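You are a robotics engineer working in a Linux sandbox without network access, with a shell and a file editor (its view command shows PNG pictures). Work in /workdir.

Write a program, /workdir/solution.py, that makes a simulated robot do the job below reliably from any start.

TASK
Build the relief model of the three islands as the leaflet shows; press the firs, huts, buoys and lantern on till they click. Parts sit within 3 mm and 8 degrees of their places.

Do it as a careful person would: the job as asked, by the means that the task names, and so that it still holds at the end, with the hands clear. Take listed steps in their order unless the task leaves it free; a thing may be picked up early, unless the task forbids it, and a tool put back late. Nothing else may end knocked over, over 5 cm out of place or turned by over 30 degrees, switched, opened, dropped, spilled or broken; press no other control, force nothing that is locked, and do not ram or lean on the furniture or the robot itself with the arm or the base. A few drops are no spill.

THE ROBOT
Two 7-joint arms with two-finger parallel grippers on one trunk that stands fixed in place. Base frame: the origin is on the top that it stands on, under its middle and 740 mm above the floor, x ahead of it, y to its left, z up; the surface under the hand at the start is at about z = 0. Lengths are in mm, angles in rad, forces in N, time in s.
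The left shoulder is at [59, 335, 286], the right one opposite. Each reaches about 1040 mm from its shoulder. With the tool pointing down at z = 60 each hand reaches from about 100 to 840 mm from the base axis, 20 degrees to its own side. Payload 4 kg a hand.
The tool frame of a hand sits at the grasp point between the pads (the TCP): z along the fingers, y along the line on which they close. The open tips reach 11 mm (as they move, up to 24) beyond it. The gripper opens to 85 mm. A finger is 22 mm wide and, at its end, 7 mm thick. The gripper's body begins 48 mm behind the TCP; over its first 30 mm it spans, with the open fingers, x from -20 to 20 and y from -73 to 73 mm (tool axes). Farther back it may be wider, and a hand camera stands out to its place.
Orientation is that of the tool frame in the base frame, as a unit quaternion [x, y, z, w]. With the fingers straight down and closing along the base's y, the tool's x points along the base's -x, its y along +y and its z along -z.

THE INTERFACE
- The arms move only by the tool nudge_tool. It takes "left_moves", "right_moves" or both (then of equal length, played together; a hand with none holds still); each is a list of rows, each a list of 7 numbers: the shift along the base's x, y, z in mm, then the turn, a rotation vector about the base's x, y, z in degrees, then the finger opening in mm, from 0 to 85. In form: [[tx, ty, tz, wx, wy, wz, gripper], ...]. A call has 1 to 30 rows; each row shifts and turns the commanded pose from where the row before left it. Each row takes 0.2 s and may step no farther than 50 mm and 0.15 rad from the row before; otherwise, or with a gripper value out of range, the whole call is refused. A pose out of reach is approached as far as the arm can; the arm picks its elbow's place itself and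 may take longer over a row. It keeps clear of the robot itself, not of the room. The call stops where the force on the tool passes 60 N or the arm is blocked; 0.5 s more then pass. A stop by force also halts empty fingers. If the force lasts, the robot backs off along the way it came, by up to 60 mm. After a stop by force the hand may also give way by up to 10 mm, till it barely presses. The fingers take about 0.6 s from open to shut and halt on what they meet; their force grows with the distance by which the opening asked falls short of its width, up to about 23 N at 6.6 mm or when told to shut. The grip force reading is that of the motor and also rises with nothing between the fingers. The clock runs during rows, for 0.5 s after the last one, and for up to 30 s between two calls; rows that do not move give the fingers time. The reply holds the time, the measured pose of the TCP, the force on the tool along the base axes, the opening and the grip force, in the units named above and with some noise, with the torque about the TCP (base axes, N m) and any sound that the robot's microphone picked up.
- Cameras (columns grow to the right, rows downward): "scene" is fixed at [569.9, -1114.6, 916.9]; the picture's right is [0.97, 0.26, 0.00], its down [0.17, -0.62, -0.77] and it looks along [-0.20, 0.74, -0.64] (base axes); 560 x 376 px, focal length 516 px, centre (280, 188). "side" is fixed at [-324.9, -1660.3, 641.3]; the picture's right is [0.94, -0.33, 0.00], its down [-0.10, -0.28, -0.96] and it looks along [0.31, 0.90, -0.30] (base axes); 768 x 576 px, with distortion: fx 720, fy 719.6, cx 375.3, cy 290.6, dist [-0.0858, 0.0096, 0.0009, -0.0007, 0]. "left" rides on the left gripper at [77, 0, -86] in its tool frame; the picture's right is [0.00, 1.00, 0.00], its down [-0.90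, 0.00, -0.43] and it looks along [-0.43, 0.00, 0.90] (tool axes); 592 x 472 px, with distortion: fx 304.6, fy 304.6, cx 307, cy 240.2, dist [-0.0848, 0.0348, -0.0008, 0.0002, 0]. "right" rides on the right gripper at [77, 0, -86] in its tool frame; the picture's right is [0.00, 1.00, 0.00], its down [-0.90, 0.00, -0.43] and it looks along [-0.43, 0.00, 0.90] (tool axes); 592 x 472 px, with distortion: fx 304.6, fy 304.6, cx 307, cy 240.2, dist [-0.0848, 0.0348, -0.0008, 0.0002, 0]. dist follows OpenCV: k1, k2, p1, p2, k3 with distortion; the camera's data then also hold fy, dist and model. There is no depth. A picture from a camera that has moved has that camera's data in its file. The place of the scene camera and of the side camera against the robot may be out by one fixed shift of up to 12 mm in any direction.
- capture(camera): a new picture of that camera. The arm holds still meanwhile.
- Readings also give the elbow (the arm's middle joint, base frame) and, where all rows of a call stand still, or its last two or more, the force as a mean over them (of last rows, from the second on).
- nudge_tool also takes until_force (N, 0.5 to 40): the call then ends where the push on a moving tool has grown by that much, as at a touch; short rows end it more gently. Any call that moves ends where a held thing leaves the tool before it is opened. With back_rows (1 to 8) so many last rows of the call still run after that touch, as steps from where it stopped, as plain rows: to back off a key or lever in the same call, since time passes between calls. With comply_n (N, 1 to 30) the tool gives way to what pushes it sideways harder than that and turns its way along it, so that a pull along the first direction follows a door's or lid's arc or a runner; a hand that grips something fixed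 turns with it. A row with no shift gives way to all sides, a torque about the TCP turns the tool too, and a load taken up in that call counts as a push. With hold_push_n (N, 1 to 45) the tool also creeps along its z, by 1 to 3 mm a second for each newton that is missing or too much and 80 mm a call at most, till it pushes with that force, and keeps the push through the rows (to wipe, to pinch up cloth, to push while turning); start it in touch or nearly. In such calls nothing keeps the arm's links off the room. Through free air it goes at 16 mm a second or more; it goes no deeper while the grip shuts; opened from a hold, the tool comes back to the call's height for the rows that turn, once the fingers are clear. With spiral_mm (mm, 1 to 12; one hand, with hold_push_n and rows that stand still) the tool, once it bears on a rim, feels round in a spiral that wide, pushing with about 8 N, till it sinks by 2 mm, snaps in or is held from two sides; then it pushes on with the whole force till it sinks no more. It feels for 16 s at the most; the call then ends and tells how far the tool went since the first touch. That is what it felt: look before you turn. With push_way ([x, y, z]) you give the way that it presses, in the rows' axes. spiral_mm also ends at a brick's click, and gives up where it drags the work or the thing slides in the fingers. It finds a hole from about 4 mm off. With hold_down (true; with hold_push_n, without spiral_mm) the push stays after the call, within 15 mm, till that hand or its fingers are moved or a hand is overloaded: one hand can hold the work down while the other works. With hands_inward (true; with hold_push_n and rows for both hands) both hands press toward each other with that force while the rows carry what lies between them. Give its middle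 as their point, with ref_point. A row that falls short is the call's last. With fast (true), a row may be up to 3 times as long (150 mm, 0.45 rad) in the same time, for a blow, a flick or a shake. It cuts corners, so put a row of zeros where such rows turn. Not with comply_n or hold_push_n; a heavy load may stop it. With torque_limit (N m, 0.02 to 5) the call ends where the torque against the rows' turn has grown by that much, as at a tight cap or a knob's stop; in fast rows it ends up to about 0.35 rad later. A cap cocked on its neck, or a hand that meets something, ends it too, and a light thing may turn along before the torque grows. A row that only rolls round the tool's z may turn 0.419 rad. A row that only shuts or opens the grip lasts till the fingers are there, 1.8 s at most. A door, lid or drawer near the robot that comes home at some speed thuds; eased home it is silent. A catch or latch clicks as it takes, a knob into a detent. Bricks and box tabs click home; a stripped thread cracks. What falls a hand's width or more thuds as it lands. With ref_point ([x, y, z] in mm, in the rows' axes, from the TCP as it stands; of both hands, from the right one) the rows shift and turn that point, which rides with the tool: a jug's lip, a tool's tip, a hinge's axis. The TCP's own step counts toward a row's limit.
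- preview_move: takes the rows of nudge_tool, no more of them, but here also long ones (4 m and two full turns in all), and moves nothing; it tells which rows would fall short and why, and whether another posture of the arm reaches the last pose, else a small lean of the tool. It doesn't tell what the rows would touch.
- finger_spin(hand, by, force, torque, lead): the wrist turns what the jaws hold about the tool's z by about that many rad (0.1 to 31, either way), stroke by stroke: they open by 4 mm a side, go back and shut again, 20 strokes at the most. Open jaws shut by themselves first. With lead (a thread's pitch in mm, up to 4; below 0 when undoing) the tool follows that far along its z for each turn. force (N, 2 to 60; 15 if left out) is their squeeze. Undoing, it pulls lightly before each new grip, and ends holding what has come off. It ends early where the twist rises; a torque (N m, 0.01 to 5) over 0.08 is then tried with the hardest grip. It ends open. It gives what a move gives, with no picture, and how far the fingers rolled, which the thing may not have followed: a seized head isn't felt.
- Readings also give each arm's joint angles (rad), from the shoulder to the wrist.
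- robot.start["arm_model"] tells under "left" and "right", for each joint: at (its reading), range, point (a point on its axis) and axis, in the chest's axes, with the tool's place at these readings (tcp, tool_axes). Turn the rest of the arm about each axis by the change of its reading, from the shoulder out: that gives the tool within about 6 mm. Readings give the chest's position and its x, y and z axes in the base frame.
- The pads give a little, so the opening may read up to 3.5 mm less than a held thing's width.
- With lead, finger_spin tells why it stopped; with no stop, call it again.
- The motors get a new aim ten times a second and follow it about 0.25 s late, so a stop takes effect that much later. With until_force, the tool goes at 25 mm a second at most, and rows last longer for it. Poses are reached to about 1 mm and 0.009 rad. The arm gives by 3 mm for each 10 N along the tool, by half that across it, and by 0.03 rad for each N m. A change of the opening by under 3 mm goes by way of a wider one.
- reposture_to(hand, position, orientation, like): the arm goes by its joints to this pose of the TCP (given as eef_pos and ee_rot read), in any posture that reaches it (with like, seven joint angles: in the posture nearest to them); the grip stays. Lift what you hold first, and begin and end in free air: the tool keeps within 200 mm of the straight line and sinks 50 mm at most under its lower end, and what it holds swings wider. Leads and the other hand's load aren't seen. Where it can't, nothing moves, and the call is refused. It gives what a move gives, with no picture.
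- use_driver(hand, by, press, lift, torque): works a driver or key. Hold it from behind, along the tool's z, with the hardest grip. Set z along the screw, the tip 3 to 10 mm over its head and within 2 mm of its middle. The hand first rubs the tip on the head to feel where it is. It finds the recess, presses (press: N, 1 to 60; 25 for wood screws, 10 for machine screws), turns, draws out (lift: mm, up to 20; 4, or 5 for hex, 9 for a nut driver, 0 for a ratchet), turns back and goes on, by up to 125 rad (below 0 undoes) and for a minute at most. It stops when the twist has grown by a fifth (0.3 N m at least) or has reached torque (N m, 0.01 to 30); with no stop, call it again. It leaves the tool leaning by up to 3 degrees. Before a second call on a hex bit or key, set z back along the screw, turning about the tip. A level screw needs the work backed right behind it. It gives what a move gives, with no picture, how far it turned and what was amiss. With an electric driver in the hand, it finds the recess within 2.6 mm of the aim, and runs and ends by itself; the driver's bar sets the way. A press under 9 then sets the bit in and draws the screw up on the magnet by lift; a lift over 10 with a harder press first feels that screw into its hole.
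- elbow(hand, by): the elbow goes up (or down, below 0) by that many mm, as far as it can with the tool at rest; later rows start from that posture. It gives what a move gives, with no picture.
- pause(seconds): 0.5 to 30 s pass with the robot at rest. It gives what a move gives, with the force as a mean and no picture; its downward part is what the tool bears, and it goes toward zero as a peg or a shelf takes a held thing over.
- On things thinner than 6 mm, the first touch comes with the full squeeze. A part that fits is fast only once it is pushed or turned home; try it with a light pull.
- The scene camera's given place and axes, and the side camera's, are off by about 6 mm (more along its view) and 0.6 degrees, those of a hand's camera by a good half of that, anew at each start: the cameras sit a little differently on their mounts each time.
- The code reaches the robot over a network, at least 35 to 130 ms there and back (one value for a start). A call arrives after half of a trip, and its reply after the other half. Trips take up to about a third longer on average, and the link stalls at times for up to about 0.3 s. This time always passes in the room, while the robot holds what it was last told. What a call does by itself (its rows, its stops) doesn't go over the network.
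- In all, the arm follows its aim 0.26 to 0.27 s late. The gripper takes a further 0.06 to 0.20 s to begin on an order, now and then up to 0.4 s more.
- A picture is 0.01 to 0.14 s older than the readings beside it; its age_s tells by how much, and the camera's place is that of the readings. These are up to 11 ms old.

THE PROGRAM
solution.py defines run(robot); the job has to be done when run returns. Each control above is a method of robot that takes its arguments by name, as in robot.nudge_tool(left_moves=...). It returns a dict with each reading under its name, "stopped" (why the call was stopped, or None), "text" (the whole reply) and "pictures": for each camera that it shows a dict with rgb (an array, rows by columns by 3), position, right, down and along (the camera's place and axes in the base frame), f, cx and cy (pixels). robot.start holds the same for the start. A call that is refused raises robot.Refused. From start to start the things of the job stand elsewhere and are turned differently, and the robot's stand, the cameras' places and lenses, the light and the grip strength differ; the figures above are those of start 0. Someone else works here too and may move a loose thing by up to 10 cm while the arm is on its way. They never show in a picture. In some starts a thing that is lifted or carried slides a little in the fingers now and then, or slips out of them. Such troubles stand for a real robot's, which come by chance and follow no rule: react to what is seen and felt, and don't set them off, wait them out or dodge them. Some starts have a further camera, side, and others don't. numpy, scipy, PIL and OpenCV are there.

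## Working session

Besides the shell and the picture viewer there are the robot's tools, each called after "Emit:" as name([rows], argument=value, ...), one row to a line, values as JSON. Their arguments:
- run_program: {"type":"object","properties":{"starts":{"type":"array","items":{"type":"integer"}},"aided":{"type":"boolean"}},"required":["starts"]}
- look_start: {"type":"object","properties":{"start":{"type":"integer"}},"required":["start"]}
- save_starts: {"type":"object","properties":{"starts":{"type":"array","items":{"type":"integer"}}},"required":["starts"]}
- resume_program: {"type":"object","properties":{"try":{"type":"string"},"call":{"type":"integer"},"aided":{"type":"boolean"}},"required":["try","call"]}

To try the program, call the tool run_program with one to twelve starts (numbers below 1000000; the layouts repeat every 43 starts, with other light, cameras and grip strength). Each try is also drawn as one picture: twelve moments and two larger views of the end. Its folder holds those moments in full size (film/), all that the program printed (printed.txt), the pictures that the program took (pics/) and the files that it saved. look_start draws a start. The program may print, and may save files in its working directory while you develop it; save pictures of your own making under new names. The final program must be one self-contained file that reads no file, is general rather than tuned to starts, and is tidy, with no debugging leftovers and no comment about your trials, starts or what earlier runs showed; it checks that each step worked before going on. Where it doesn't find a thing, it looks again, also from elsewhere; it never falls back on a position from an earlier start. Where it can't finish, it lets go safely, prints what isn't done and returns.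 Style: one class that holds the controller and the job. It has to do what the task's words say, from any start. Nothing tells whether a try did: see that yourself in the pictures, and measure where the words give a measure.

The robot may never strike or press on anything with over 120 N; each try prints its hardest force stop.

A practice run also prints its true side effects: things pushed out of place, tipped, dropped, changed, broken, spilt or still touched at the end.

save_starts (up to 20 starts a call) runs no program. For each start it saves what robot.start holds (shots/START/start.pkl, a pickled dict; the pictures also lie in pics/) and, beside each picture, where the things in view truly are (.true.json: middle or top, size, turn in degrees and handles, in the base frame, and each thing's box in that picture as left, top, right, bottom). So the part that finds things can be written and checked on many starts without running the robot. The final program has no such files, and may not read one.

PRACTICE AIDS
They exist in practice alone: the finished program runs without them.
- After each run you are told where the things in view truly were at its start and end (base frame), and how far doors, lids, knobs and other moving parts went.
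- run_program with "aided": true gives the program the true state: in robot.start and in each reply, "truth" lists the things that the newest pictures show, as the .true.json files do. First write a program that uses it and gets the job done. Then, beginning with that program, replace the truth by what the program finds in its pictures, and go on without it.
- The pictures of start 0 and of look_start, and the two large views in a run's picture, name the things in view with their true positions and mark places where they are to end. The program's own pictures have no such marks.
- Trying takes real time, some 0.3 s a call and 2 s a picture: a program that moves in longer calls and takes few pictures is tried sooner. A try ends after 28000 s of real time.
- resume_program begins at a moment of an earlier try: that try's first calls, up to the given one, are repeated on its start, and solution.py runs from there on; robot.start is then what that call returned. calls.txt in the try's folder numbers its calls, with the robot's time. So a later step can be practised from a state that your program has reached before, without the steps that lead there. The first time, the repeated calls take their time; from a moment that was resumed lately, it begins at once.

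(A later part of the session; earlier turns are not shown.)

```bash
cd /workdir && cat src/d_find.py src/e_arm.py
```

```text
# ---------------------------------------------------------------- finding things

# The least and greatest log(red / green), log(blue / green) and log brightness of key colours.
KEY_RANGES = {
    'table': ((0.19, -0.58, 4.0), (0.33, -0.32, 6.0)),
    'sea': ((-0.8, -0.08, 4.0), (-0.18, 0.3, 6.0)),
    'sand': ((-0.08, -0.52, 4.8), (0.19, -0.25, 6.0)),
    'meadow': ((-0.14, -1.25, 4.2), (0.07, -0.68, 5.3)),
    'forest': ((-0.55, -0.95, 3.9), (-0.15, -0.48, 4.9)),
    'hilltop': ((0.335, -0.62, 4.1), (0.48, -0.34, 4.95)),
    'rock': ((0.04, -0.29, 4.35), (0.21, -0.07, 5.2)),
    'fir': ((-0.55, -0.9, 3.0), (0.03, -0.38, 4.5)),
    'red': ((0.68, -0.8, 3.3), (1.5, -0.15, 5.0)),
    'yellow': ((0.14, -1.8, 3.8), (0.39, -0.92, 5.2)),
    'thatch': ((0.24, -1.05, 4.2), (0.41, -0.62, 5.1)),
    'slate': ((0.02, -0.3, 3.4), (0.23, 0.0, 4.6)),
    'orange': ((0.47, -1.6, 3.7), (0.82, -0.58, 5.1)),
    'purple': ((0.22, 0.05, 3.5), (0.62, 0.65, 5.1)),
}
BROKEN_KEYS = ('red', 'orange', 'purple')
SIGHT = 680.0


def colour_mask(view, key):
    if not hasattr(view, 'hues'):
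        red, green, blue = cv2.split(np.log(cv2.GaussianBlur(view.image, (0, 0), 0.7) + 6))
        view.hues = cv2.merge([red - green, blue - green, (red + green + blue) / 3])
    return (cv2.inRange(view.hues, *KEY_RANGES[key]) > 0) & (view.hidden == 0)


def blobs(view, key, within=True):
    """The pixels of each patch of a key colour; where bands or a cabin cut it, of each group."""
    mask = (colour_mask(view, key) & within).view(np.uint8)
    if key in BROKEN_KEYS:
        gap = int(4500 / view.pose[2, 3]) | 1
        mask = cv2.morphologyEx(mask, cv2.MORPH_OPEN, np.ones((2, 1)))
        labels, _ = ndimage.label(cv2.dilate(mask, np.ones((gap, gap))))
        labels *= mask
    else:
        labels, _ = ndimage.label(cv2.morphologyEx(mask, cv2.MORPH_OPEN, np.ones((3, 3))))
    for number, box in enumerate(ndimage.find_objects(labels), 1):
        rows, columns = np.nonzero(labels[box] == number)
        if len(rows) >= 10:
            yield np.c_[columns + box[1].start, rows + box[0].start]


def long_axis(points):
    """The heading in degrees along which the points spread most."""
    _, vectors = np.linalg.eigh(np.cov(points[:, :2].T))
    return np.degrees(np.arctan2(vectors[1, 1], vectors[0, 1]))


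def pose_on_blob(view, shape, blob, yaw):
    """The upright pose, turned by yaw, whose key colour covers the blob; None if sizes differ."""
    seen = cast(view, blob.mean(0), shape.middle[2])
    pose = frame(seen, yaw) @ frame(-shape.middle)
    for _ in range(3):
        drawn = (painted(view, [(shape, pose)]) == INK[shape.key] + 1) & (view.hidden == 0)
        if not 0.4 < drawn.sum() / len(blob) < 6.7:
            return None
        error = seen - cast(view, cv2.findNonZero(drawn.view(np.uint8)).mean(0)[0], shape.middle[2])
        if not np.isfinite(error).all():
            return None
        pose = shifted(pose, error)
        if np.linalg.norm(error) < 3:
            break
    return pose


def fit_resting(view, shape, pose):
    """Fits a part whose height and tilt are known."""
    reach = np.clip(1700 / distance(pose, view.pose), 4, 12)
    spread = (6, 6, 0.01, 0.01, 0.01, 0.01 if shape.turned and pose[2, 2] > 0.99 else 12)
    match = fit([view], shape, pose, spread, (reach, 0.6 * reach, 2.5, 2))
    if 0.2 < match.score < 0.7 and distance(match.pose, pose) > 2:
        match = fit([view], shape, match.pose, spread, (reach, 0.6 * reach, 2.5, 2))
    return match


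def match_blob(view, shape, blob):
    """The matches of the shape, upright on the table, to a blob of its key colour."""
    points = cast(view, blob[::1 + len(blob) // 200], shape.middle[2])
    if np.isfinite(points).all() and 0.12 < np.ptp(points, axis=0).max() / shape.size < 1.6:
        for turn in [0] if shape.turned else [0, 180]:
            pose = pose_on_blob(view, shape, blob, long_axis(points) + turn)
            if pose is not None:
                yield fit_resting(view, shape, pose)


def table_around(view, match):
    """The share of a match's surroundings that looks like the table."""
    inside = (match.edges.drawn > 0).view(np.uint8)
    around = cv2.dilate(inside, np.ones((15, 15))) > cv2.dilate(inside, np.ones((5, 5)))
    around &= view.hidden == 0
    return colour_mask(view, 'table')[around].mean() if around.any() else 0.0


def in_sight(view, shape, pose):
    pixels = project(view, apply(pose, shape.skin))
    return distance(pose, view.pose) < SIGHT and is_hidden(view.hidden, pixels).mean() < 0.45


def is_gone(view, shape, pose):
    """Whether the view shows nothing of the part's colour where it was."""
    if distance(pose, view.pose) > 0.7 * SIGHT or not in_sight(view, shape, pose):
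        return False
    drawn = (painted(view, [(shape, pose)]) > 0) & (view.hidden == 0)
    return colour_mask(view, shape.key)[drawn].mean() < 0.03


def find_board(view, board):
    """The pose at which the board's blue best covers the blue in the view, and how well."""
    cell = 6.0
    grid = lattice(np.arange(-100, 760, cell), np.arange(-1250, 850, cell), BOARD_TOP)
    pixels = project(view, grid)
    seen = sample(view.hidden, pixels, cv2.INTER_NEAREST, 1) == 0
    blue = seen * (sample(colour_mask(view, 'sea').astype(np.float32), pixels) * 2 - 1)
    above = Record(pose=frame((0, 0, 1e5), turn=DOWNWARD @ spin((0, 0, np.pi))), lens=np.zeros(5),
                   focal=np.full(2, 1e5 / cell), centre=np.full(2, 32.0))
    best = (-1.0, None)
    for yaw in range(0, 360, 5):
        drawn = paint(above, board, frame(yaw=yaw), np.zeros((65, 65), np.uint8))[::-1]
        water = (drawn == INK['sea'] + 1).astype(np.float32)
        land = np.where(drawn, drawn == INK['beach'] + 1, cv2.dilate(drawn, np.ones((7, 7))) > 0)
        pattern = (water / water.sum() - land / land.sum()).astype(np.float32) / 2
        _, score, _, (x, y) = cv2.minMaxLoc(cv2.matchTemplate(blue, pattern, cv2.TM_CCORR))
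        if score > best[0]:
            best = (score, frame(grid[y + 32, x + 32] * (1, 1, 0), yaw))
    return best


def detect(view, shapes, explained):
    """All matches of the shapes, upright on the table, to patches that are not yet explained."""
    table = cv2.blur(colour_mask(view, 'table').astype(np.float32), (25, 25))
    for key in sorted({shape.key for shape in shapes}):
        for blob in blobs(view, key):
            spot = cast(view, blob.mean(0), LAYER_HEIGHT)
            pixels = blob[:, 1], blob[:, 0]
            if (np.linalg.norm(spot - view.pose[:3, 3]) < SIGHT and table[pixels].max() > 0.25
                    and (explained[pixels] > 0).mean() < 0.7):
                for shape in shapes:
                    if shape.key == key:
                        yield from match_blob(view, shape, blob)


def expected_in(view, things):
    """How well the colour of each pixel is accounted for by the table and the things on it."""
    canvas, table = painted(view, things).astype(int), colour_mask(view, 'table')
    expected = table.astype(np.float32)
    for shift in ((0, 0), (2, 2), (2, -2), (-2, 2), (-2, -2)):
        inks = np.roll(canvas, shift, (0, 1))
        drawn = inks > 0
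        expected[drawn] = np.maximum(expected[drawn], likeness(view.image[drawn], inks[drawn] - 1))
    return expected


def strays(view, shape, things):
    """The places where the view shows the shape's colour although none of the things has it."""
    for blob in blobs(view, shape.key, expected_in(view, things) < 0.5):
        spot = cast(view, blob.mean(0), BOARD_TOP)
        reach = np.linalg.norm(spot - view.pose[:3, 3])
        if reach < SIGHT and 0.012 < len(blob) * (reach / view.focal[0] / shape.size) ** 2 < 1:
            yield spot


def guess_poses(views, shape, things, spot, count=10):
    """Poses near the spot, turned any way, in which the shape covers colours that are amiss.

    Many random poses are rated, and the best of them are improved by ever smaller random steps.
    """
    def rate(turns, places):
        matrices = turns.as_matrix().astype(np.float32).transpose(0, 2, 1)
        points = (dots.points - shape.middle).astype(np.float32) @ matrices
        places[:, 2] = np.maximum(places[:, 2], -points[..., 2].min(1))
        points += places[:, None]
        total = 0
        for view, maps in zip(views, evidence):
            pixels = project(view, points)
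            toward = unit(view.pose[:3, 3] - places)
            area = np.maximum(turns.inv().apply(toward) @ dots.normals.T, 0)
            for ink, image in maps.items():
                own = dots.inks == ink
                total = total + (sample(image, pixels[:, own]) * area[:, own]).sum(1)
        return total

    dots, evidence = shape.dots, []
    for view in views:
        expected = np.maximum(expected_in(view, things), 0.3)
        evidence.append({ink: ((likeness(view.image, ink) - expected) * (view.hidden == 0))
                         .astype(np.float32) for ink in set(dots.inks)})
    random = np.random.default_rng(0)
    turns = Rotation.from_quat(random.normal(size=(8000, 4)))
    places = spot + random.normal(size=(8000, 3)) * (10 + shape.size / 8)
    places[:, 2] = random.uniform(0, 75, 8000)
    kept = np.argsort(-rate(turns, places))[:80]
    for stride in np.geomspace(0.5, 0.04, 16):
        parents = np.repeat(kept, 12)
        steps = stride * random.normal(size=(len(parents), 6))
        steps[::12] = 0
        turns = Rotation.from_rotvec(steps[:, 3:]) * turns[parents]
        places = places[parents] + steps[:, :3] * shape.size / 4
        scores = rate(turns, places)
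        kept = np.arange(0, len(parents), 12) + scores.reshape(-1, 12).argmax(1)
    poses = []
    for number in kept[np.argsort(-scores[kept])]:
        pose = frame(places[number], turn=turns[number].as_matrix()) @ frame(-shape.middle)
        axes = [2] if shape.turned else [0, 2]
        if all(distance(pose, other) > 10 or np.abs(pose - other)[:3, axes].max() > 0.25
               for other in poses):
            poses.append(pose)
    return poses[:count]


def locate(views, shape, things, spot):
    """The best match of a part that lies near the spot in any way."""
    poses = guess_poses(views, shape, things, spot)
    poses += [pose @ frame(shape.middle, turn=spin(np.pi * axis)) @ frame(-shape.middle)
              for pose in poses[:2] for axis in np.eye(3)]
    spread = (5, 5, 5, 15, 15, 15)
    matches = [fit(views, shape, pose, spread, (8, 5, 3, 2)) for pose in poses]
    matches.sort(key=lambda match: -match.score)
    return best_of(fit(views, shape, match.pose, spread, (5, 3, 2, 2)) for match in matches[:4])

# ---------------------------------------------------------------- arm and gripper

PAD_HALF = 11.0
CARRY_POSTURE = np.array([0, 0.1, 0, 1.65, 0, 1.39, 0])
DOWNWARD = np.diag([-1.0, 1.0, -1.0])
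CAMERA_IN_TOOL = frame((76.64, 0, -86.2), turn=spin((0, -0.4437, 0)) @ spin((0, 0, np.pi / 2)))


def finger_tip(width):
    """How far the finger tips reach beyond the TCP at this opening."""
    return np.sqrt(57.15 ** 2 - (width / 2 - 5.4) ** 2) - 32.6


def slab(low, high, profile):
    return np.array([(x, y, z) for x in (low, high) for y, z in profile], float)


def gripper_solids(width):
    """The corners of convex solids that make up the half of the hand with y above 0."""
    half, tip = width / 2, finger_tip(width)
    swing = 0.588 - np.arcsin((half - 5.4) / 57.15)
    knuckle_y, knuckle_z = 30.6 + 31.8 * np.cos(swing), -83.1 + 31.8 * np.sin(swing)
    return [
        slab(-PAD_HALF, PAD_HALF, [(half, tip), (half + 7, tip), (half + 15, tip - 30),
                                   (half + 22, tip - 42), (half, tip - 42)]),
        slab(-19, 19, [(half + 2, tip - 39), (half + 12, tip - 39), (half + 30, tip - 46),
                       (knuckle_y + 7, knuckle_z + 2), (knuckle_y + 4, knuckle_z - 9), (8, -80)]),
        slab(-20, 20, [(0, -50), (30, -50), (45, -90), (0, -90)]),
        slab(-55, 40, [(0, -78), (25, -78), (42, -95), (42, -300), (0, -300)]),
        slab(40, 99, [(0, -77), (17, -77), (17, -125), (0, -125)]),
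        slab(20, 77, [(0, -128), (48, -128), (48, -165), (0, -165)]),
    ]


def make_hull(solids):
    """The corners and the bounding planes of convex solids and their mirror images in y."""
    planes = [np.unique(ConvexHull(corners).equations.round(4), axis=0) for corners in solids]
    count, corners = max(map(len, planes)), np.vstack(solids)
    return Record(planes=np.array([np.resize(rows, (count, 4)) for rows in planes], np.float32),
                  corners=np.vstack([corners, corners * (1, -1, 1)]))


@lru_cache(maxsize=None)
def gripper_hull(width, skip=0):
    """The hull of the hand at a whole number of mm of opening, without its first solids."""
    return make_hull(gripper_solids(width)[skip:])


def make_load(shape, pose, width):
    """A part that sits at this pose in the tool's frame."""
    corners = apply(pose, shape.vertices)
    return Record(kind=shape.kind, shape=shape, pose=pose, width=width,
                  hull=make_hull([np.vstack([corners, corners * (1, -1, 1)])]))


def gap_to(hull, pose, points, most=40.0):
    """The least distance from the points to the hull at the pose, if it is under most."""
    local = apply(inverse(pose), points)
    local = local[((local > hull.corners.min(0) - most)
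                   & (local < hull.corners.max(0) + most)).all(1)]
    local = np.c_[local, np.ones(len(local))].T.astype(np.float32)
    local[1] = np.abs(local[1])
    return float((hull.planes @ local).max(1).min(initial=most))


def lowest_point(hulls, pose):
    return min((hull.corners @ pose[2, :3]).min() for hull in hulls) + pose[2, 3]


def make_arm(model, chest):
    axes = unit(np.array(model['axis'], float))
    cross = np.array([np.cross(np.eye(3), axis) for axis in axes])
    turn = Rotation.from_matrix(np.array(model['tool_axes']).T).as_matrix()
    points, tcp = np.array(model['point']) + chest, np.array(model['tcp']) + chest
    margins = [(0.1, -0.1)] * 3 + [(0.2, -0.03)] + [(0.1, -0.1)] * 3
    return Record(zero=np.array(model['at']), limits=np.array(model['range']) + margins, axes=axes,
                  cross=cross, points=points, tool=frame(tcp, turn=turn),
                  base=points[0] * (1, 1, 0), shoulder=np.array([*points[0, :2], points[1, 2]]),
                  lengths=np.linalg.norm(np.diff([*points[1::2], tcp], axis=0), axis=1))


def forward(arm, joints):
    """For rows of joint angles: the tool's pose, and a point and the axis of each joint."""
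    turns = np.atleast_2d(joints) - arm.zero
    pose = np.tile(np.eye(4), (len(turns), 1, 1))
    points, axes = [], []
    for point, axis, cross, angle in zip(arm.points, arm.axes, arm.cross, turns.T):
        points.append(pose[:, :3, :3] @ point + pose[:, :3, 3])
        axes.append(pose[:, :3, :3] @ axis)
        link = np.tile(np.eye(4), (len(turns), 1, 1))
        link[:, :3, :3] += (np.sin(angle)[:, None, None] * cross
                            + (1 - np.cos(angle))[:, None, None] * (cross @ cross))
        link[:, :3, 3] = point - link[:, :3, :3] @ point
        pose = pose @ link
    return pose @ arm.tool, np.stack(points, 1), np.stack(axes, 1)


def tool_at(arm, posture):
    return forward(arm, posture)[0][0]


def may_reach(arm, pose, slack):
    """Whether the wrist, for this pose of the tool, is neither too near nor too far."""
    upper, fore, hand = arm.lengths
    far, near = np.sqrt(upper ** 2 + fore ** 2 + 2 * upper * fore * np.cos(arm.limits[3]))
    span = np.linalg.norm(pose[:3, 3] - hand * pose[:3, 2] - arm.shoulder)
    return near + slack < span < far - slack / 2


def solve_joints(arm, poses, start=None):
    """Joint angles, elbow up, for each of the tool poses, and whether they reach it."""
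    poses = np.array(poses)
    joints = planar_guess(arm, poses) if start is None else np.atleast_2d(start)
    low, high = arm.limits.T
    ease = np.array([1, 1, 0.6, 1, 0.8, 1, 1])
    for _ in range(25):
        joints = np.clip(joints, low, high)
        reached, points, axes = forward(arm, joints)
        error = np.c_[(poses[:, :3, 3] - reached[:, :3, 3]) / 300,
                      spin_vector(poses[:, :3, :3] @ reached[:, :3, :3].transpose(0, 2, 1))]
        solved = np.abs(error).max(1) < 1e-3
        if solved.all():
            break
        slope = np.concatenate([np.cross(axes, reached[:, None, :3, 3] - points) / 300, axes], 2)
        slope *= ease[:, None]
        normal = slope.transpose(0, 2, 1) @ slope + 1e-3 * np.eye(6)
        step = (slope @ np.linalg.solve(normal, error[..., None]))[..., 0] * ease
        joints = joints + step / np.maximum(np.abs(step).max(1, keepdims=True) / 0.4, 1)
    return joints, solved


def planar_guess(arm, poses):
    """Joint angles that keep the arm in the upright plane through its wrist."""
    upper, fore, hand = arm.lengths
    wrist = poses[:, :3, 3] - hand * poses[:, :3, 2] - arm.shoulder
    span, out = np.linalg.norm(wrist, axis=1), np.hypot(wrist[:, 0], wrist[:, 1])
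    joints = np.zeros((len(poses), 7))
    joints[:, 0] = np.arctan2(wrist[:, 1], wrist[:, 0]) * np.sign(arm.axes[0, 2])
    bend = (span ** 2 - upper ** 2 - fore ** 2) / (2 * upper * fore)
    joints[:, 3] = np.arccos(np.clip(bend, -1, 1))
    joints[:, 1] = np.arctan2(out, wrist[:, 2]) - np.arctan2(fore * np.sin(joints[:, 3]),
                                                             upper + fore * np.cos(joints[:, 3]))
    lean = np.arctan2((poses[:, :2, 2] * wrist[:, :2]).sum(1) / out, poses[:, 2, 2])
    joints[:, 5] = lean % (2 * np.pi) - joints[:, 1] - joints[:, 3]
    reached, _, axes = forward(arm, joints)
    have, want = reached[:, :3, 0], poses[:, :3, 0]
    joints[:, 6] = np.arctan2((np.cross(have, want) * axes[:, 6]).sum(1), (have * want).sum(1))
    return joints


def ways_between(arm, start, end):
    """Lists of postures that lead from one posture to another, the most direct first."""
    def drawn_in(posture, share):
        return posture + share * (CARRY_POSTURE - posture) * (0, 1, 1, 1, 1, 1, 0)

    def lifted(posture, rise):
        joints, solved = solve_joints(arm, [shifted(tool_at(arm, posture), rise * UP)], posture)
        return joints[0] if solved[0] else drawn_in(posture, rise / 300)

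    yield [start, end]
    for share in (0.2, 0.4):
        yield [start, drawn_in((start + end) / 2, share), end]
    for share in (0.2, 0.5, 1):
        yield [start, drawn_in(start, share), drawn_in(end, share), end]
    for rise in (60, 130):
        first, last = lifted(start, rise), lifted(end, rise)
        yield [start, first, last, end]
        yield [start, first, drawn_in(first, 0.8), drawn_in(last, 0.8), last, end]


def arm_balls(arm, joints):
    """Centres along the arm's links, from its foot to its wrist; each stands for a ball."""
    tool, points, _ = forward(arm, joints)
    foot = points[:, 0] * (1, 1, 0)
    shoulder = foot + points[:, 1] * UP
    flange = tool[:, :3, 3] - 110 * tool[:, :3, 2]
    links = ((foot, shoulder, 8), (shoulder, points[:, 3], 9), (points[:, 3], points[:, 5], 7),
             (points[:, 5], flange, 5))
    return np.hstack([np.linspace(a, b, count + 1, axis=1)[:, 1:] for a, b, count in links])


def hide_fingers(view, tool, width):
    for corners in gripper_solids(width)[:3]:
        for side in (1, -1):
            pixels = project(view, apply(tool, corners * (1, side, 1)))
            cv2.fillConvexPoly(view.hidden, cv2.convexHull(pixels.round().astype(np.int32)), 1)
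```

```bash
cd /workdir && cat src/f_plan.py; sed -n 1,330p src/g_builder.py
```

```text
# ---------------------------------------------------------------- grasps and room

WIDE_OPEN = 85.0
TIP_GAP = 2.0
PITCHES = (0, 15, -15, 30, -30, 45, -45)
ROLLS = (0, 10, -10, 22, -22, 35, -35)
CELL = 5.0
TABLE = lattice(np.arange(-150, 850, CELL), np.arange(-1400, 1000, CELL), 0)
STANDS_FROM = 430.0


def pinch(outline, x, heading):
    """Where pads at x that close across the heading meet an outline, and how far apart."""
    place = frame((x, 0, 0), heading)
    local = apply(inverse(place), ring(subdivided(outline, 1.0), 0))
    across = local[np.abs(local[:, 0]) < PAD_HALF, 1]
    return place @ frame((0, (across.max() + across.min()) / 2, 0)), np.ptp(across)


def make_grasps(shape):
    """The ways to hold an upright part, as poses of the tool in its frame, the best first."""
    if shape.turned:
        seats = [(np.eye(4), 2 * shape.high[0], 0.0)]
    else:
        seats, length = [], shape.high[0] - shape.low[0]
        for offset in (0, -6, 6, -12, 12, -18, 18, -26, 26):
            if abs(offset) < 0.28 * length:
                place, width = min((pinch(shape.outline, shape.middle[0] + offset, heading)
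                                    for heading in range(-16, 17, 2)), key=lambda seat: seat[1])
                seats += [(place @ frame(yaw=flip), width, abs(offset) / 12) for flip in (0, 180)]
    grasps = []
    for place, width, cost in seats:
        tip = finger_tip(width)
        pad = lattice(np.linspace(-PAD_HALF, PAD_HALF, 12), np.linspace(tip - 22, tip, 12), 0)
        for pitch in PITCHES:
            turn = spin((0, np.radians(pitch), 0)) @ DOWNWARD
            points = pad.reshape(-1, 3)[:, (0, 2, 1)] @ turn.T
            height = TIP_GAP - points[:, 2].min()
            touching = points[points[:, 2] + height < LAYER_HEIGHT]
            pose = place @ frame((-touching[:, 0].mean(), 0, height), turn=turn)
            if gap_to(gripper_hull(round(width), 2), pose, shape.skin) > 5:
                total = cost + abs(pitch) / 10
                grasps.append(Record(pose=pose, width=width, cost=total, outlook=total))
    return sorted(grasps, key=lambda grasp: grasp.cost)


def pad_seats(points, size):
    """Where pads that close along y hold a cloud of points firmly.

    Yields the TCP, the opening and how far the finger tips reach over the faces that they press.
    """
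    x, y, z = points.T
    for offset in np.arange(-8, 9) * max(size / 18, 2.5):
        inner, outer = np.abs(x - offset) < PAD_HALF - 2.5, np.abs(x - offset) < PAD_HALF + 1
        if not inner.any():
            continue
        depths = z[outer].min() + np.arange(0, 33, 1.5)
        above = z <= depths[:, None]
        high, widest = (np.where(above & strip, y, -1e3).max(1) for strip in (inner, outer))
        low, lowest = (np.where(above & strip, y, 1e3).min(1) for strip in (inner, outer))
        for tip in range(2, len(depths) - 1):
            width = widest[tip + 1] - lowest[tip + 1]
            reach = 1.5 * (high[:tip] - low[:tip] > width - 1.5).sum()
            if 3 <= reach <= 10.5 and 9 < width < WIDE_OPEN - 9:
                yield ((offset, (high[tip] + low[tip]) / 2, depths[tip] - finger_tip(width)),
                       width, reach)


def loose_grasps(shape, pose):
    """The ways to hold a part that lies anyhow, in order of how well they can set it upright."""
    middle = apply(pose, shape.middle)
    points = apply(pose, np.unique(shape.edges.points.round(1), axis=0)) - middle
    ahead = pose[:3, 2 if shape.turned or abs(pose[2, 0]) > 0.8 else 0]
    grasps = []
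    for heading, roll, pitch in product(range(0, 360, 15), ROLLS, PITCHES + (60, 70)):
        turn = Rotation.from_euler('ZXY', (np.degrees(np.arctan2(ahead[1], ahead[0])) + heading,
                                           roll, pitch), degrees=True).as_matrix() @ DOWNWARD
        across = np.abs(turn[:, 1] @ pose[:3, :3]).clip(0, 1)
        skew = np.degrees(np.arcsin(across[2]) if shape.turned else np.arccos(across.max()))
        if skew > (14 if shape.turned else 32):
            continue
        for tcp, width, reach in pad_seats(points @ turn, shape.size):
            tool = frame(middle + turn @ tcp, turn=turn)
            if lowest_point([gripper_hull(round(width + spare)) for spare in (0, 9)], tool) > 1.5:
                lever = np.linalg.norm((tool[:2, 3] + finger_tip(width) * turn[:2, 2] - middle[:2]))
                grasp = Record(pose=inverse(pose) @ tool, width=width)
                grasp.cost = (skew / 8 + abs(roll) / 12 + abs(pitch) / 30 + lever / 25
                              + max(9 - reach, 0) / 2.5)
                grasp.outlook = grasp.cost + min((cost for cost, _ in releases(shape, grasp)),
                                                 default=np.inf)
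                grasps.append(grasp)
    return [grasp for grasp in sorted(grasps, key=lambda grasp: grasp.outlook)
            if gap_to(gripper_hull(round(grasp.width), 1), grasp.pose, shape.skin) > 3]


def releases(shape, grasp):
    """Poses, with costs, in which a held part can be let go on the table, as upright as may be.

    Where the hand is in the way, the part leans or hangs a little and falls into place.
    """
    safe = 70 if shape.kind in OUTLINES else 20 if shape.turned else 35
    hulls = [gripper_hull(round(min(grasp.width + spare, WIDE_OPEN))) for spare in (0, 16)]
    x, y, z = unit(np.cross(UP, grasp.pose[:3, 2]) + (1e-6, 0, 0))
    cross = np.array([(0, -z, y), (z, 0, -x), (-y, x, 0)])
    for lean in range(0, int(min(185 - tilt_of(grasp.pose), 101)), 10):
        angle = np.radians(lean)
        turn = np.eye(3) + np.sin(angle) * cross + (1 - np.cos(angle)) * cross @ cross
        foot = shape.vertices[np.argmin(shape.vertices @ turn[2])]
        pose = frame(foot * (1, 1, 0) - turn @ foot, turn=turn)
        drop = max(1.5 - lowest_point(hulls, pose @ grasp.pose), 0)
        if drop < 8:
            slope = max(120 - lean - tilt_of(grasp.pose), 0) / 20
            yield lean / 12 + 5 * (lean > safe) + drop / 2 + slope, shifted(pose, drop * UP)


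def turned_copies(pose, count=24):
    return [pose @ frame(yaw=yaw) for yaw in np.arange(count) * 360 / count]


def look_poses(base, target, reach, slant):
    """Tool poses, with costs, whose camera sees the target from that far and past the fingers."""
    sight = CAMERA_IN_TOOL[:3, 3] + reach * unit(np.array([-slant, 0, 1]))
    across = np.cross(unit((target - base) * (1, 1, 0)), UP)
    for lean, yaw in product((0, 15, -15, 30, -30, 45), range(0, 360, 30)):
        turn = spin(across * np.radians(lean)) @ frame(yaw=yaw)[:3, :3] @ DOWNWARD
        yield abs(lean) / 10, frame(target - turn @ sight, turn=turn)


def bare_table(view, known):
    """The cells of the table that the view shows bare, or hidden only by the known pixels."""
    clean = ndimage.binary_opening(colour_mask(view, 'table') | known, np.ones((3, 3)))
    labels, _ = ndimage.label(clean)
    wide = (np.bincount(labels.ravel()) > 2500)[labels] & clean
    near = np.linalg.norm(TABLE - view.pose[:3, 3], axis=-1) < SIGHT
    return near & (sample(wide.view(np.uint8), project(view, TABLE), cv2.INTER_NEAREST) > 0)


def at_cell(values, point):
    """The value for a point in a map of the table; 0 beyond the map."""
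    cell = (point - TABLE[0, 0])[None, None, :2] / CELL
    return sample(values, cell, cv2.INTER_NEAREST)[0, 0]


def overlap(part, other):
    """Whether two sightings claim the same piece of the table."""
    if np.linalg.norm((part.middle - other.middle)[:2]) > 150:
        return False
    hulls = [cv2.convexHull(apply(each.pose, each.shape.vertices)[:, :2].astype(np.float32))
             for each in (part, other)]
    return cv2.intersectConvexConvex(*hulls)[0] > 0.25 * min(map(cv2.contourArea, hulls))


def unknown_things(free):
    """Points that cover whatever may stand where the table has not been seen bare.

    Small things are low. Large ones at the back are leaflet stands, which rise toward the wall.
    """
    taken = ndimage.binary_opening(~free, np.ones((2, 2)))
    rim = TABLE[taken & ~ndimage.binary_erosion(taken, iterations=6, border_value=1)]
    points = [rim + z * UP for z in (10, 20, 30)]
    large = ndimage.binary_opening(taken & (TABLE[..., 0] > STANDS_FROM), np.ones((15, 15)))
    rows = np.flatnonzero(large.any(1))
    fronts = np.full(len(free), np.inf)
    fronts[rows] = TABLE[rows, large[rows].argmax(1), 0]
    for depth in range(0, 141, 10):
        spread = 2 * int((10 + 0.3 * depth) / CELL) + 1
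        edge = ndimage.minimum_filter1d(fronts, spread) + depth
        for back in range(0, 160 - depth, 10):
            shows = ndimage.maximum_filter1d(edge, 5) > edge + back if back else np.isfinite(edge)
            points.append(ring(np.c_[edge + back, TABLE[:, 0, 1]][shows], 20 + 1.9 * depth))
    return np.vstack(points)


def column(at, radius, height):
    return np.vstack([ring(circle(radius) + at[:2], z) for z in np.arange(10, height, 15)])


# The foot of the camera's post between the arms, its crossbar and the post, which leans back.
TRUNK = np.vstack([column((0, 0), 52, 60)] + [column((x, 0), 25, 135) for x in range(-90, 61, 30)]
                  + [ring(circle(22, -0.25 * (z - 130)), z) for z in range(130, 800, 20)])


# ---------------------------------------------------------------- the robot and its job

LINK_RADIUS = 50.0
ARM_BERTH = 78.0
HOVER = 75.0
CLEARING = 22.0
ATTEMPTS = 14


class ReliefBuilder:
    """Controls the robot and builds the model.

    A setback raises RuntimeError and is followed by another attempt at the step.
    """

    def __init__(self, robot):
        self.robot = robot
        self.setbacks = (RuntimeError, robot.Refused)
        self.reading = robot.start
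        self.sounds = ''
        self.arms = [self.set_up_arm(hand) for hand in ('right', 'left')]
        self.working = self.arms[0]
        self.shapes = {kind: make_part(kind) for kind in dict.fromkeys(step[0] for step in STEPS)}
        self.grasps = {kind: make_grasps(shape) for kind, shape in self.shapes.items()}
        self.board_shape, self.peg_shape = make_board()
        self.board = None
        self.steps = [make_step(*step) for step in STEPS]
        self.parts = []
        self.last_seen = {}
        self.bare = np.zeros(TABLE.shape[:2], bool)
        self.unknown = None

    def set_up_arm(self, hand):
        arm = make_arm(self.reading['arm_model'][hand], np.array(self.reading['chest position']))
        arm.hand = hand
        arm.aim, arm.opening, arm.load = self.tool(arm), WIDE_OPEN, None
        arm.mount, arm.calibrated, arm.parked = CAMERA_IN_TOOL, False, False
        arm.gains, arm.biases = [], []
        arm.errand, arm.shunned = None, []
        return arm

    # ------------------------------------------------------------ readings and plain moves

    def tool(self, arm):
        turn = Rotation.from_quat(self.reading[arm.hand + '_ee_rot']).as_matrix()
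        return frame(self.reading[arm.hand + '_eef_pos'], turn=turn)

    def joints(self, arm):
        return np.array(self.reading[arm.hand + '_joint angles'])

    def width(self, arm):
        return float(np.clip(self.reading[arm.hand + '_width'], 0, WIDE_OPEN))

    def take_reply(self, arm, reply, aim):
        """Notes a move's reply and tells whether the move ran to its end."""
        self.reading = reply
        self.sounds += ''.join(line for line in reply['text'].splitlines() if 'heard' in line)
        arm.aim = self.tool(arm) if reply['stopped'] else aim
        if arm.load and self.width(arm) < 0.4 * arm.load.width:
            load, arm.load, arm.errand = arm.load, None, None
            self.last_seen[load.kind] = arm.aim[:3, 3]
            raise RuntimeError(f'the {load.kind} left the fingers')
        return not reply['stopped']

    def follow(self, arm, poses, **options):
        """Takes the tool through the poses, one in each row; tells whether it got to the last."""
        for first in range(0, len(poses), 30):
            way = [arm.aim, *poses[first:first + 30]]
            rows = [np.r_[(b - a)[:3, 3], np.degrees(spin_vector(b[:3, :3] @ a[:3, :3].T)),
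                          arm.opening].tolist() for a, b in zip(way, way[1:])]
            reply = self.robot.nudge_tool(**{arm.hand + '_moves': rows}, **options)
            if not self.take_reply(arm, reply, way[-1]):
                return False
        return True

    def glide(self, arm, goal, step=30.0, **options):
        return self.follow(arm, between(arm.aim, goal, step), **options)

    def advance(self, arm, shift, force):
        """Shifts the tool, slowly at first and at last, till it meets that force."""
        length = np.linalg.norm(shift)
        slow = min(8 / length, 0.4)
        shares = np.r_[np.linspace(0, slow, 5)[1:-1],
                       np.linspace(slow, 1 - slow, int((1 - 2 * slow) * length / 4) + 2),
                       np.linspace(1 - slow, 1, 5)[1:]]
        return self.follow(arm, [shifted(arm.aim, share * shift) for share in shares],
                           until_force=force)

    def push_down(self, arm, force, **options):
        self.follow(arm, [arm.aim] * 4, hold_push_n=force, push_way=[0, 0, -1], **options)
        arm.aim = self.tool(arm)

    def grip(self, arm, opening):
        opening = float(np.clip(opening, 0, WIDE_OPEN))
        if abs(opening - arm.opening) > 1:
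            arm.opening = opening
            self.follow(arm, [arm.aim] * 2)

    def jump(self, arm, goal, joints):
        """Moves the arm by its joints."""
        reply = self.robot.reposture_to(
            hand=arm.hand, position=goal[:3, 3].tolist(), like=joints.tolist(),
            orientation=Rotation.from_matrix(goal[:3, :3]).as_quat().tolist())
        if not self.take_reply(arm, reply, goal):
            raise RuntimeError(f'the {arm.hand} arm was stopped on its way')

    # ------------------------------------------------------------ keeping clear of things

    def built(self, board):
        return [(self.shapes[step.kind], board @ step.seat) for step in self.steps if step.done]

    def known_things(self, without=None):
        """The shape and pose of the board and of each part that has been seen."""
        loose = [(part.shape, part.pose) for part in self.parts if part is not without]
        if self.board is None:
            return loose
        return [(self.board_shape, self.board), (self.peg_shape, self.board),
                *self.built(self.board), *loose]

    def room_for(self, arm, without=None, planned=False):
        """Points on all that the arm has to keep clear of, the other arm and the x of the wall.

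        In a planned room the other arm is taken to be parked.
        """
        if self.unknown is None:
            self.unknown = unknown_things(self.bare)
        other, = (each for each in self.arms if each is not arm)
        joints = self.parking_posture(other) if planned else self.joints(other)
        hand = apply(tool_at(other, joints), [(0, 0, -20), (0, 0, -70), (50, 0, -110)])
        points = np.vstack([apply(pose, shape.skin) for shape, pose in self.known_things(without)]
                           + [self.unknown, TRUNK, column(arm.base, LINK_RADIUS, 330)])
        return Record(points=points, high=cKDTree(points[points[:, 2] > 35]),
                      other=cKDTree(np.vstack([arm_balls(other, joints)[0], hand])),
                      wall=TABLE[0, self.bare.sum(0) > 20, 0].max(initial=640))

    def link_gaps(self, arm, joints, room):
        balls = arm_balls(arm, joints)[:, 11:]
        gaps = np.min([room.high.query(balls, distance_upper_bound=150)[0], balls[..., 2],
                       room.other.query(balls)[0] - ARM_BERTH, room.wall - balls[..., 0]], axis=0)
        return gaps.min(1) - LINK_RADIUS

    def hand_gap(self, tool, hulls, room, standing=False):
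        """The gap between the hulls of a hand and the room.

        For a hand that is standing on something, whatever is lower than its tips doesn't count.
        """
        lowest = lowest_point(hulls, tool)
        near = np.abs(room.points - tool[:3, 3] + 110 * tool[:3, 2]).max(1) < 240
        points = room.points[near & (room.points[:, 2] > lowest - (1 if standing else 40))]
        camera = apply(tool, CAMERA_IN_TOOL[:3, 3])
        return min(np.inf if standing and lowest > 1 else lowest, room.wall - 30 - camera[0],
                   *(gap_to(hull, tool, points) for hull in hulls),
                   gap_to(hulls[0], tool, room.other.data, ARM_BERTH + 40) - ARM_BERTH)

    def hulls(self, arm):
        """The hulls of the hand as it is now, and of its load."""
        return [gripper_hull(round(self.width(arm)))] + ([arm.load.hull] if arm.load else [])

    def way_margin(self, arm, postures, room):
        """How safe the way through the postures is: infinite if it is roomy, below 0 if blocked.

        Near its ends a way needs little more room than there is at these ends.
        """
        path = np.vstack([np.linspace(a, b, int(np.abs(b - a).max() / 0.06) + 2)
                          for a, b in zip(postures, postures[1:])])
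        tools = forward(arm, path)[0]
        gaps = np.minimum(self.link_gaps(arm, path, room),
                          [self.hand_gap(tool, self.hulls(arm), room) for tool in tools])
        gone = np.cumsum([0, *np.linalg.norm(np.diff(tools[:, :3, 3], axis=0), axis=1)])
        wanted = np.minimum(gaps[0] + 0.2 * gone, gaps[-1] + 0.2 * (gone[-1] - gone))
        wanted = np.minimum(0.8 * wanted - 3, 25)
        return np.inf if (gaps >= wanted).all() else (gaps - np.minimum(wanted, 0.4 * wanted)).min()

    def travel(self, arm, goal, joints):
        """Takes the arm to the goal by the most direct way that is clear."""
        room, best, way = self.room_for(arm), 0, None
        for option in ways_between(arm, self.joints(arm), joints):
            margin = self.way_margin(arm, option, room)
            if margin > best:
                best, way = margin, option
            if margin == np.inf:
                break
        if way is None:
            raise RuntimeError(f'the {arm.hand} arm has no clear way')
        stops = np.vstack([np.linspace(a, b, int(abs(b[0] - a[0]) / 1.2) + 2)[1:]
                           for a, b in zip(way, way[1:])])
        arm.parked = False
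        for posture in stops[:-1]:
            self.jump(arm, tool_at(arm, posture), posture)
        self.jump(arm, goal, joints)

    def clear_height(self, arm, tool, room):
        """The least height of the tool at which the hand and its load pass over things."""
        hulls = self.hulls(arm)
        tool = shifted(tool, (16 - lowest_point(hulls, tool)) * UP)
        while tool[2, 3] < 260:
            gap = self.hand_gap(tool, hulls, room)
            if gap > 11:
                return tool[2, 3]
            tool = shifted(tool, max(12 - gap, 5) * UP)
        return np.inf

    def low_way(self, arm, goal, joints):
        """Tool poses that take the load toward the goal, low over the table; or None."""
        room, start = self.room_for(arm), self.joints(arm)
        span = (goal - arm.aim)[:3, 3]
        best, way = np.inf, None
        for bulge in (0, 60, -60, 120, -120, 200, -200):
            count = max((np.linalg.norm(span) + 2 * abs(bulge)) / 20,
                        np.abs(joints - start).max() / 0.08)
            shares = np.linspace(0, 1, int(count) + 2)[:, None]
            postures = start + shares * (joints - start)
            tools = forward(arm, postures)[0]
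            tools[:, :3, 3] += ((1 - shares) * (arm.aim - tools[0])[:3, 3]
                                + bulge * np.sin(np.pi * shares) * unit(np.cross(span, UP)))
            heights = np.array([self.clear_height(arm, tool, room) for tool in tools])
            heights[[0, -1]] = np.maximum(heights[[0, -1]], (arm.aim[2, 3], goal[2, 3]))
            tools[:, 2, 3] = heights = ndimage.maximum_filter1d(heights, 5)
            if heights.sum() < best:
                postures, solved = solve_joints(arm, tools, postures)
                if solved.all() and self.link_gaps(arm, postures, room).min() > 5:
                    best, way = heights.sum(), tools
        return way

    def carry(self, arm, station):
        """Takes the load to above the station; low where that can be done, as it might fall."""
        way = self.low_way(arm, station.above, station.joints)
        if way is None:
            self.glide(arm, shifted(arm.aim, max(100 - arm.aim[2, 3], 0) * UP))
            self.travel(arm, station.above, station.joints)
            return
        way = [arm.aim, way[0], *way, way[-1], station.above]
        if not self.follow(arm, [pose for a, b in zip(way, way[1:]) for pose in between(a, b)]):
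            raise RuntimeError(f'the {arm.hand} arm was stopped on its way')

    def parking_posture(self, arm):
        """The arm swung out to its own side, high over the table."""
        posture = CARRY_POSTURE.copy()
        posture[0] = np.sign(arm.base[1] * arm.axes[0, 2]) * np.pi / 2
        posture[6] = np.clip(self.joints(arm)[6], -2.5, 2.5)
        return posture

    def park(self, arm):
        if not arm.parked:
            posture = self.parking_posture(arm)
            self.travel(arm, tool_at(arm, posture), posture)
            arm.parked = True

    def work_with(self, arm):
        for other in self.arms:
            if other is not arm:
                self.park(other)
        self.working = arm

    # ------------------------------------------------------------ looking

    def look(self, arm, picture=None):
        """A view from the hand's camera."""
        picture = picture or self.robot.capture(camera=arm.hand)['pictures'][arm.hand]
        gain = table_gain(picture['rgb'])
        arm.gains += [] if gain is None else [gain]
        usual = np.median(arm.gains or [np.ones(3)], axis=0)
        exposure = 1 if gain is None else np.clip((gain / usual).mean(), 0.87, 1.15)
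        view = make_view(picture, usual * exposure)
        tool = view.pose @ inverse(CAMERA_IN_TOOL)
        arm.biases.append(tool[:3, 3] - self.tool(arm)[:3, 3])
        view.tool = shifted(tool, -np.median(arm.biases, axis=0))
        view.pose = view.tool @ arm.mount
        hide_fingers(view, view.tool, self.width(arm))
        return view

    def look_at(self, target, reach, arms=None, heading=None, slant=0.2):
        """Brings a camera over the target and returns its view; None if no arm gets there."""
        options, rooms = [], {}
        for arm in arms or self.arms:
            rooms[arm.hand] = self.room_for(arm, planned=True)
            costs, poses = zip(*look_poses(arm.base, target, reach, slant))
            for cost, pose, posture, solved in zip(costs, poses, *solve_joints(arm, poses)):
                cost += 0.3 * abs(posture[6] - self.joints(arm)[6]) + 3 * (arm is not self.working)
                if heading is not None:
                    cost += abs((heading_of(pose) - heading + 180) % 360 - 180) / 15
                options += [(cost, arm, pose, posture)] if solved else []
        for _, arm, pose, posture in sorted(options, key=lambda option: option[0]):
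            if (self.hand_gap(pose, [gripper_hull(WIDE_OPEN)], rooms[arm.hand]) > 30
                    and self.link_gaps(arm, posture, rooms[arm.hand])[0] > 20):
                try:
                    self.work_with(arm)
                    self.grip(arm, WIDE_OPEN)
                    self.travel(arm, pose, posture)
                except self.setbacks:
                    continue
                return self.look(arm)
        return None

    def match_board(self, view, pose, spread, reaches):
        view = covered(view, [(self.peg_shape, pose), *self.built(pose)])
        return fit([view], self.board_shape, pose, spread, reaches)

    def track_board(self, view):
        """Updates the board's pose from a view of a calibrated camera; tells whether it could."""
        flat = (4, 4, 0.01, 0.01, 0.01, 2)
        match = self.match_board(view, self.board, flat, (8, 4, 2.5, 2))
        if match.score < 0.5:
            match = self.match_board(view, find_board(view, self.board_shape)[1], flat,
                                     (20, 14, 8, 4, 2.5, 2))
        self.debug('board', match.score, match.share, (match.pose - self.board)[:2, 3], heading_of(match.pose) - heading_of(self.board))
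        if match.score >= 0.5:
            self.board = match.pose
        return match.score >= 0.5

    def locate_board(self):
        """Finds the board roughly, in the first pictures or else by looking along the table."""
        pictures = self.robot.start['pictures']
        views = [self.look(arm, pictures[arm.hand]) for arm in self.arms]
        for name in sorted(pictures.keys() - {arm.hand for arm in self.arms}):
            gain = table_gain(pictures[name]['rgb'])
            views += [] if gain is None else [make_view(pictures[name], gain)]
        for y in (-150, 150, -450, 450, -750, -300, 0, -600, 300, 0):
            score, pose = max((find_board(view, self.board_shape) for view in views if view),
                              key=lambda found: found[0])
            if score > 0.38:
                self.board = pose
                return
            views.append(self.look_at(np.array([300.0, y, 0]), 400))
        raise RuntimeError('the board was not found')

    def find_board_again(self):
        for heading in (0, 120, 240):
```

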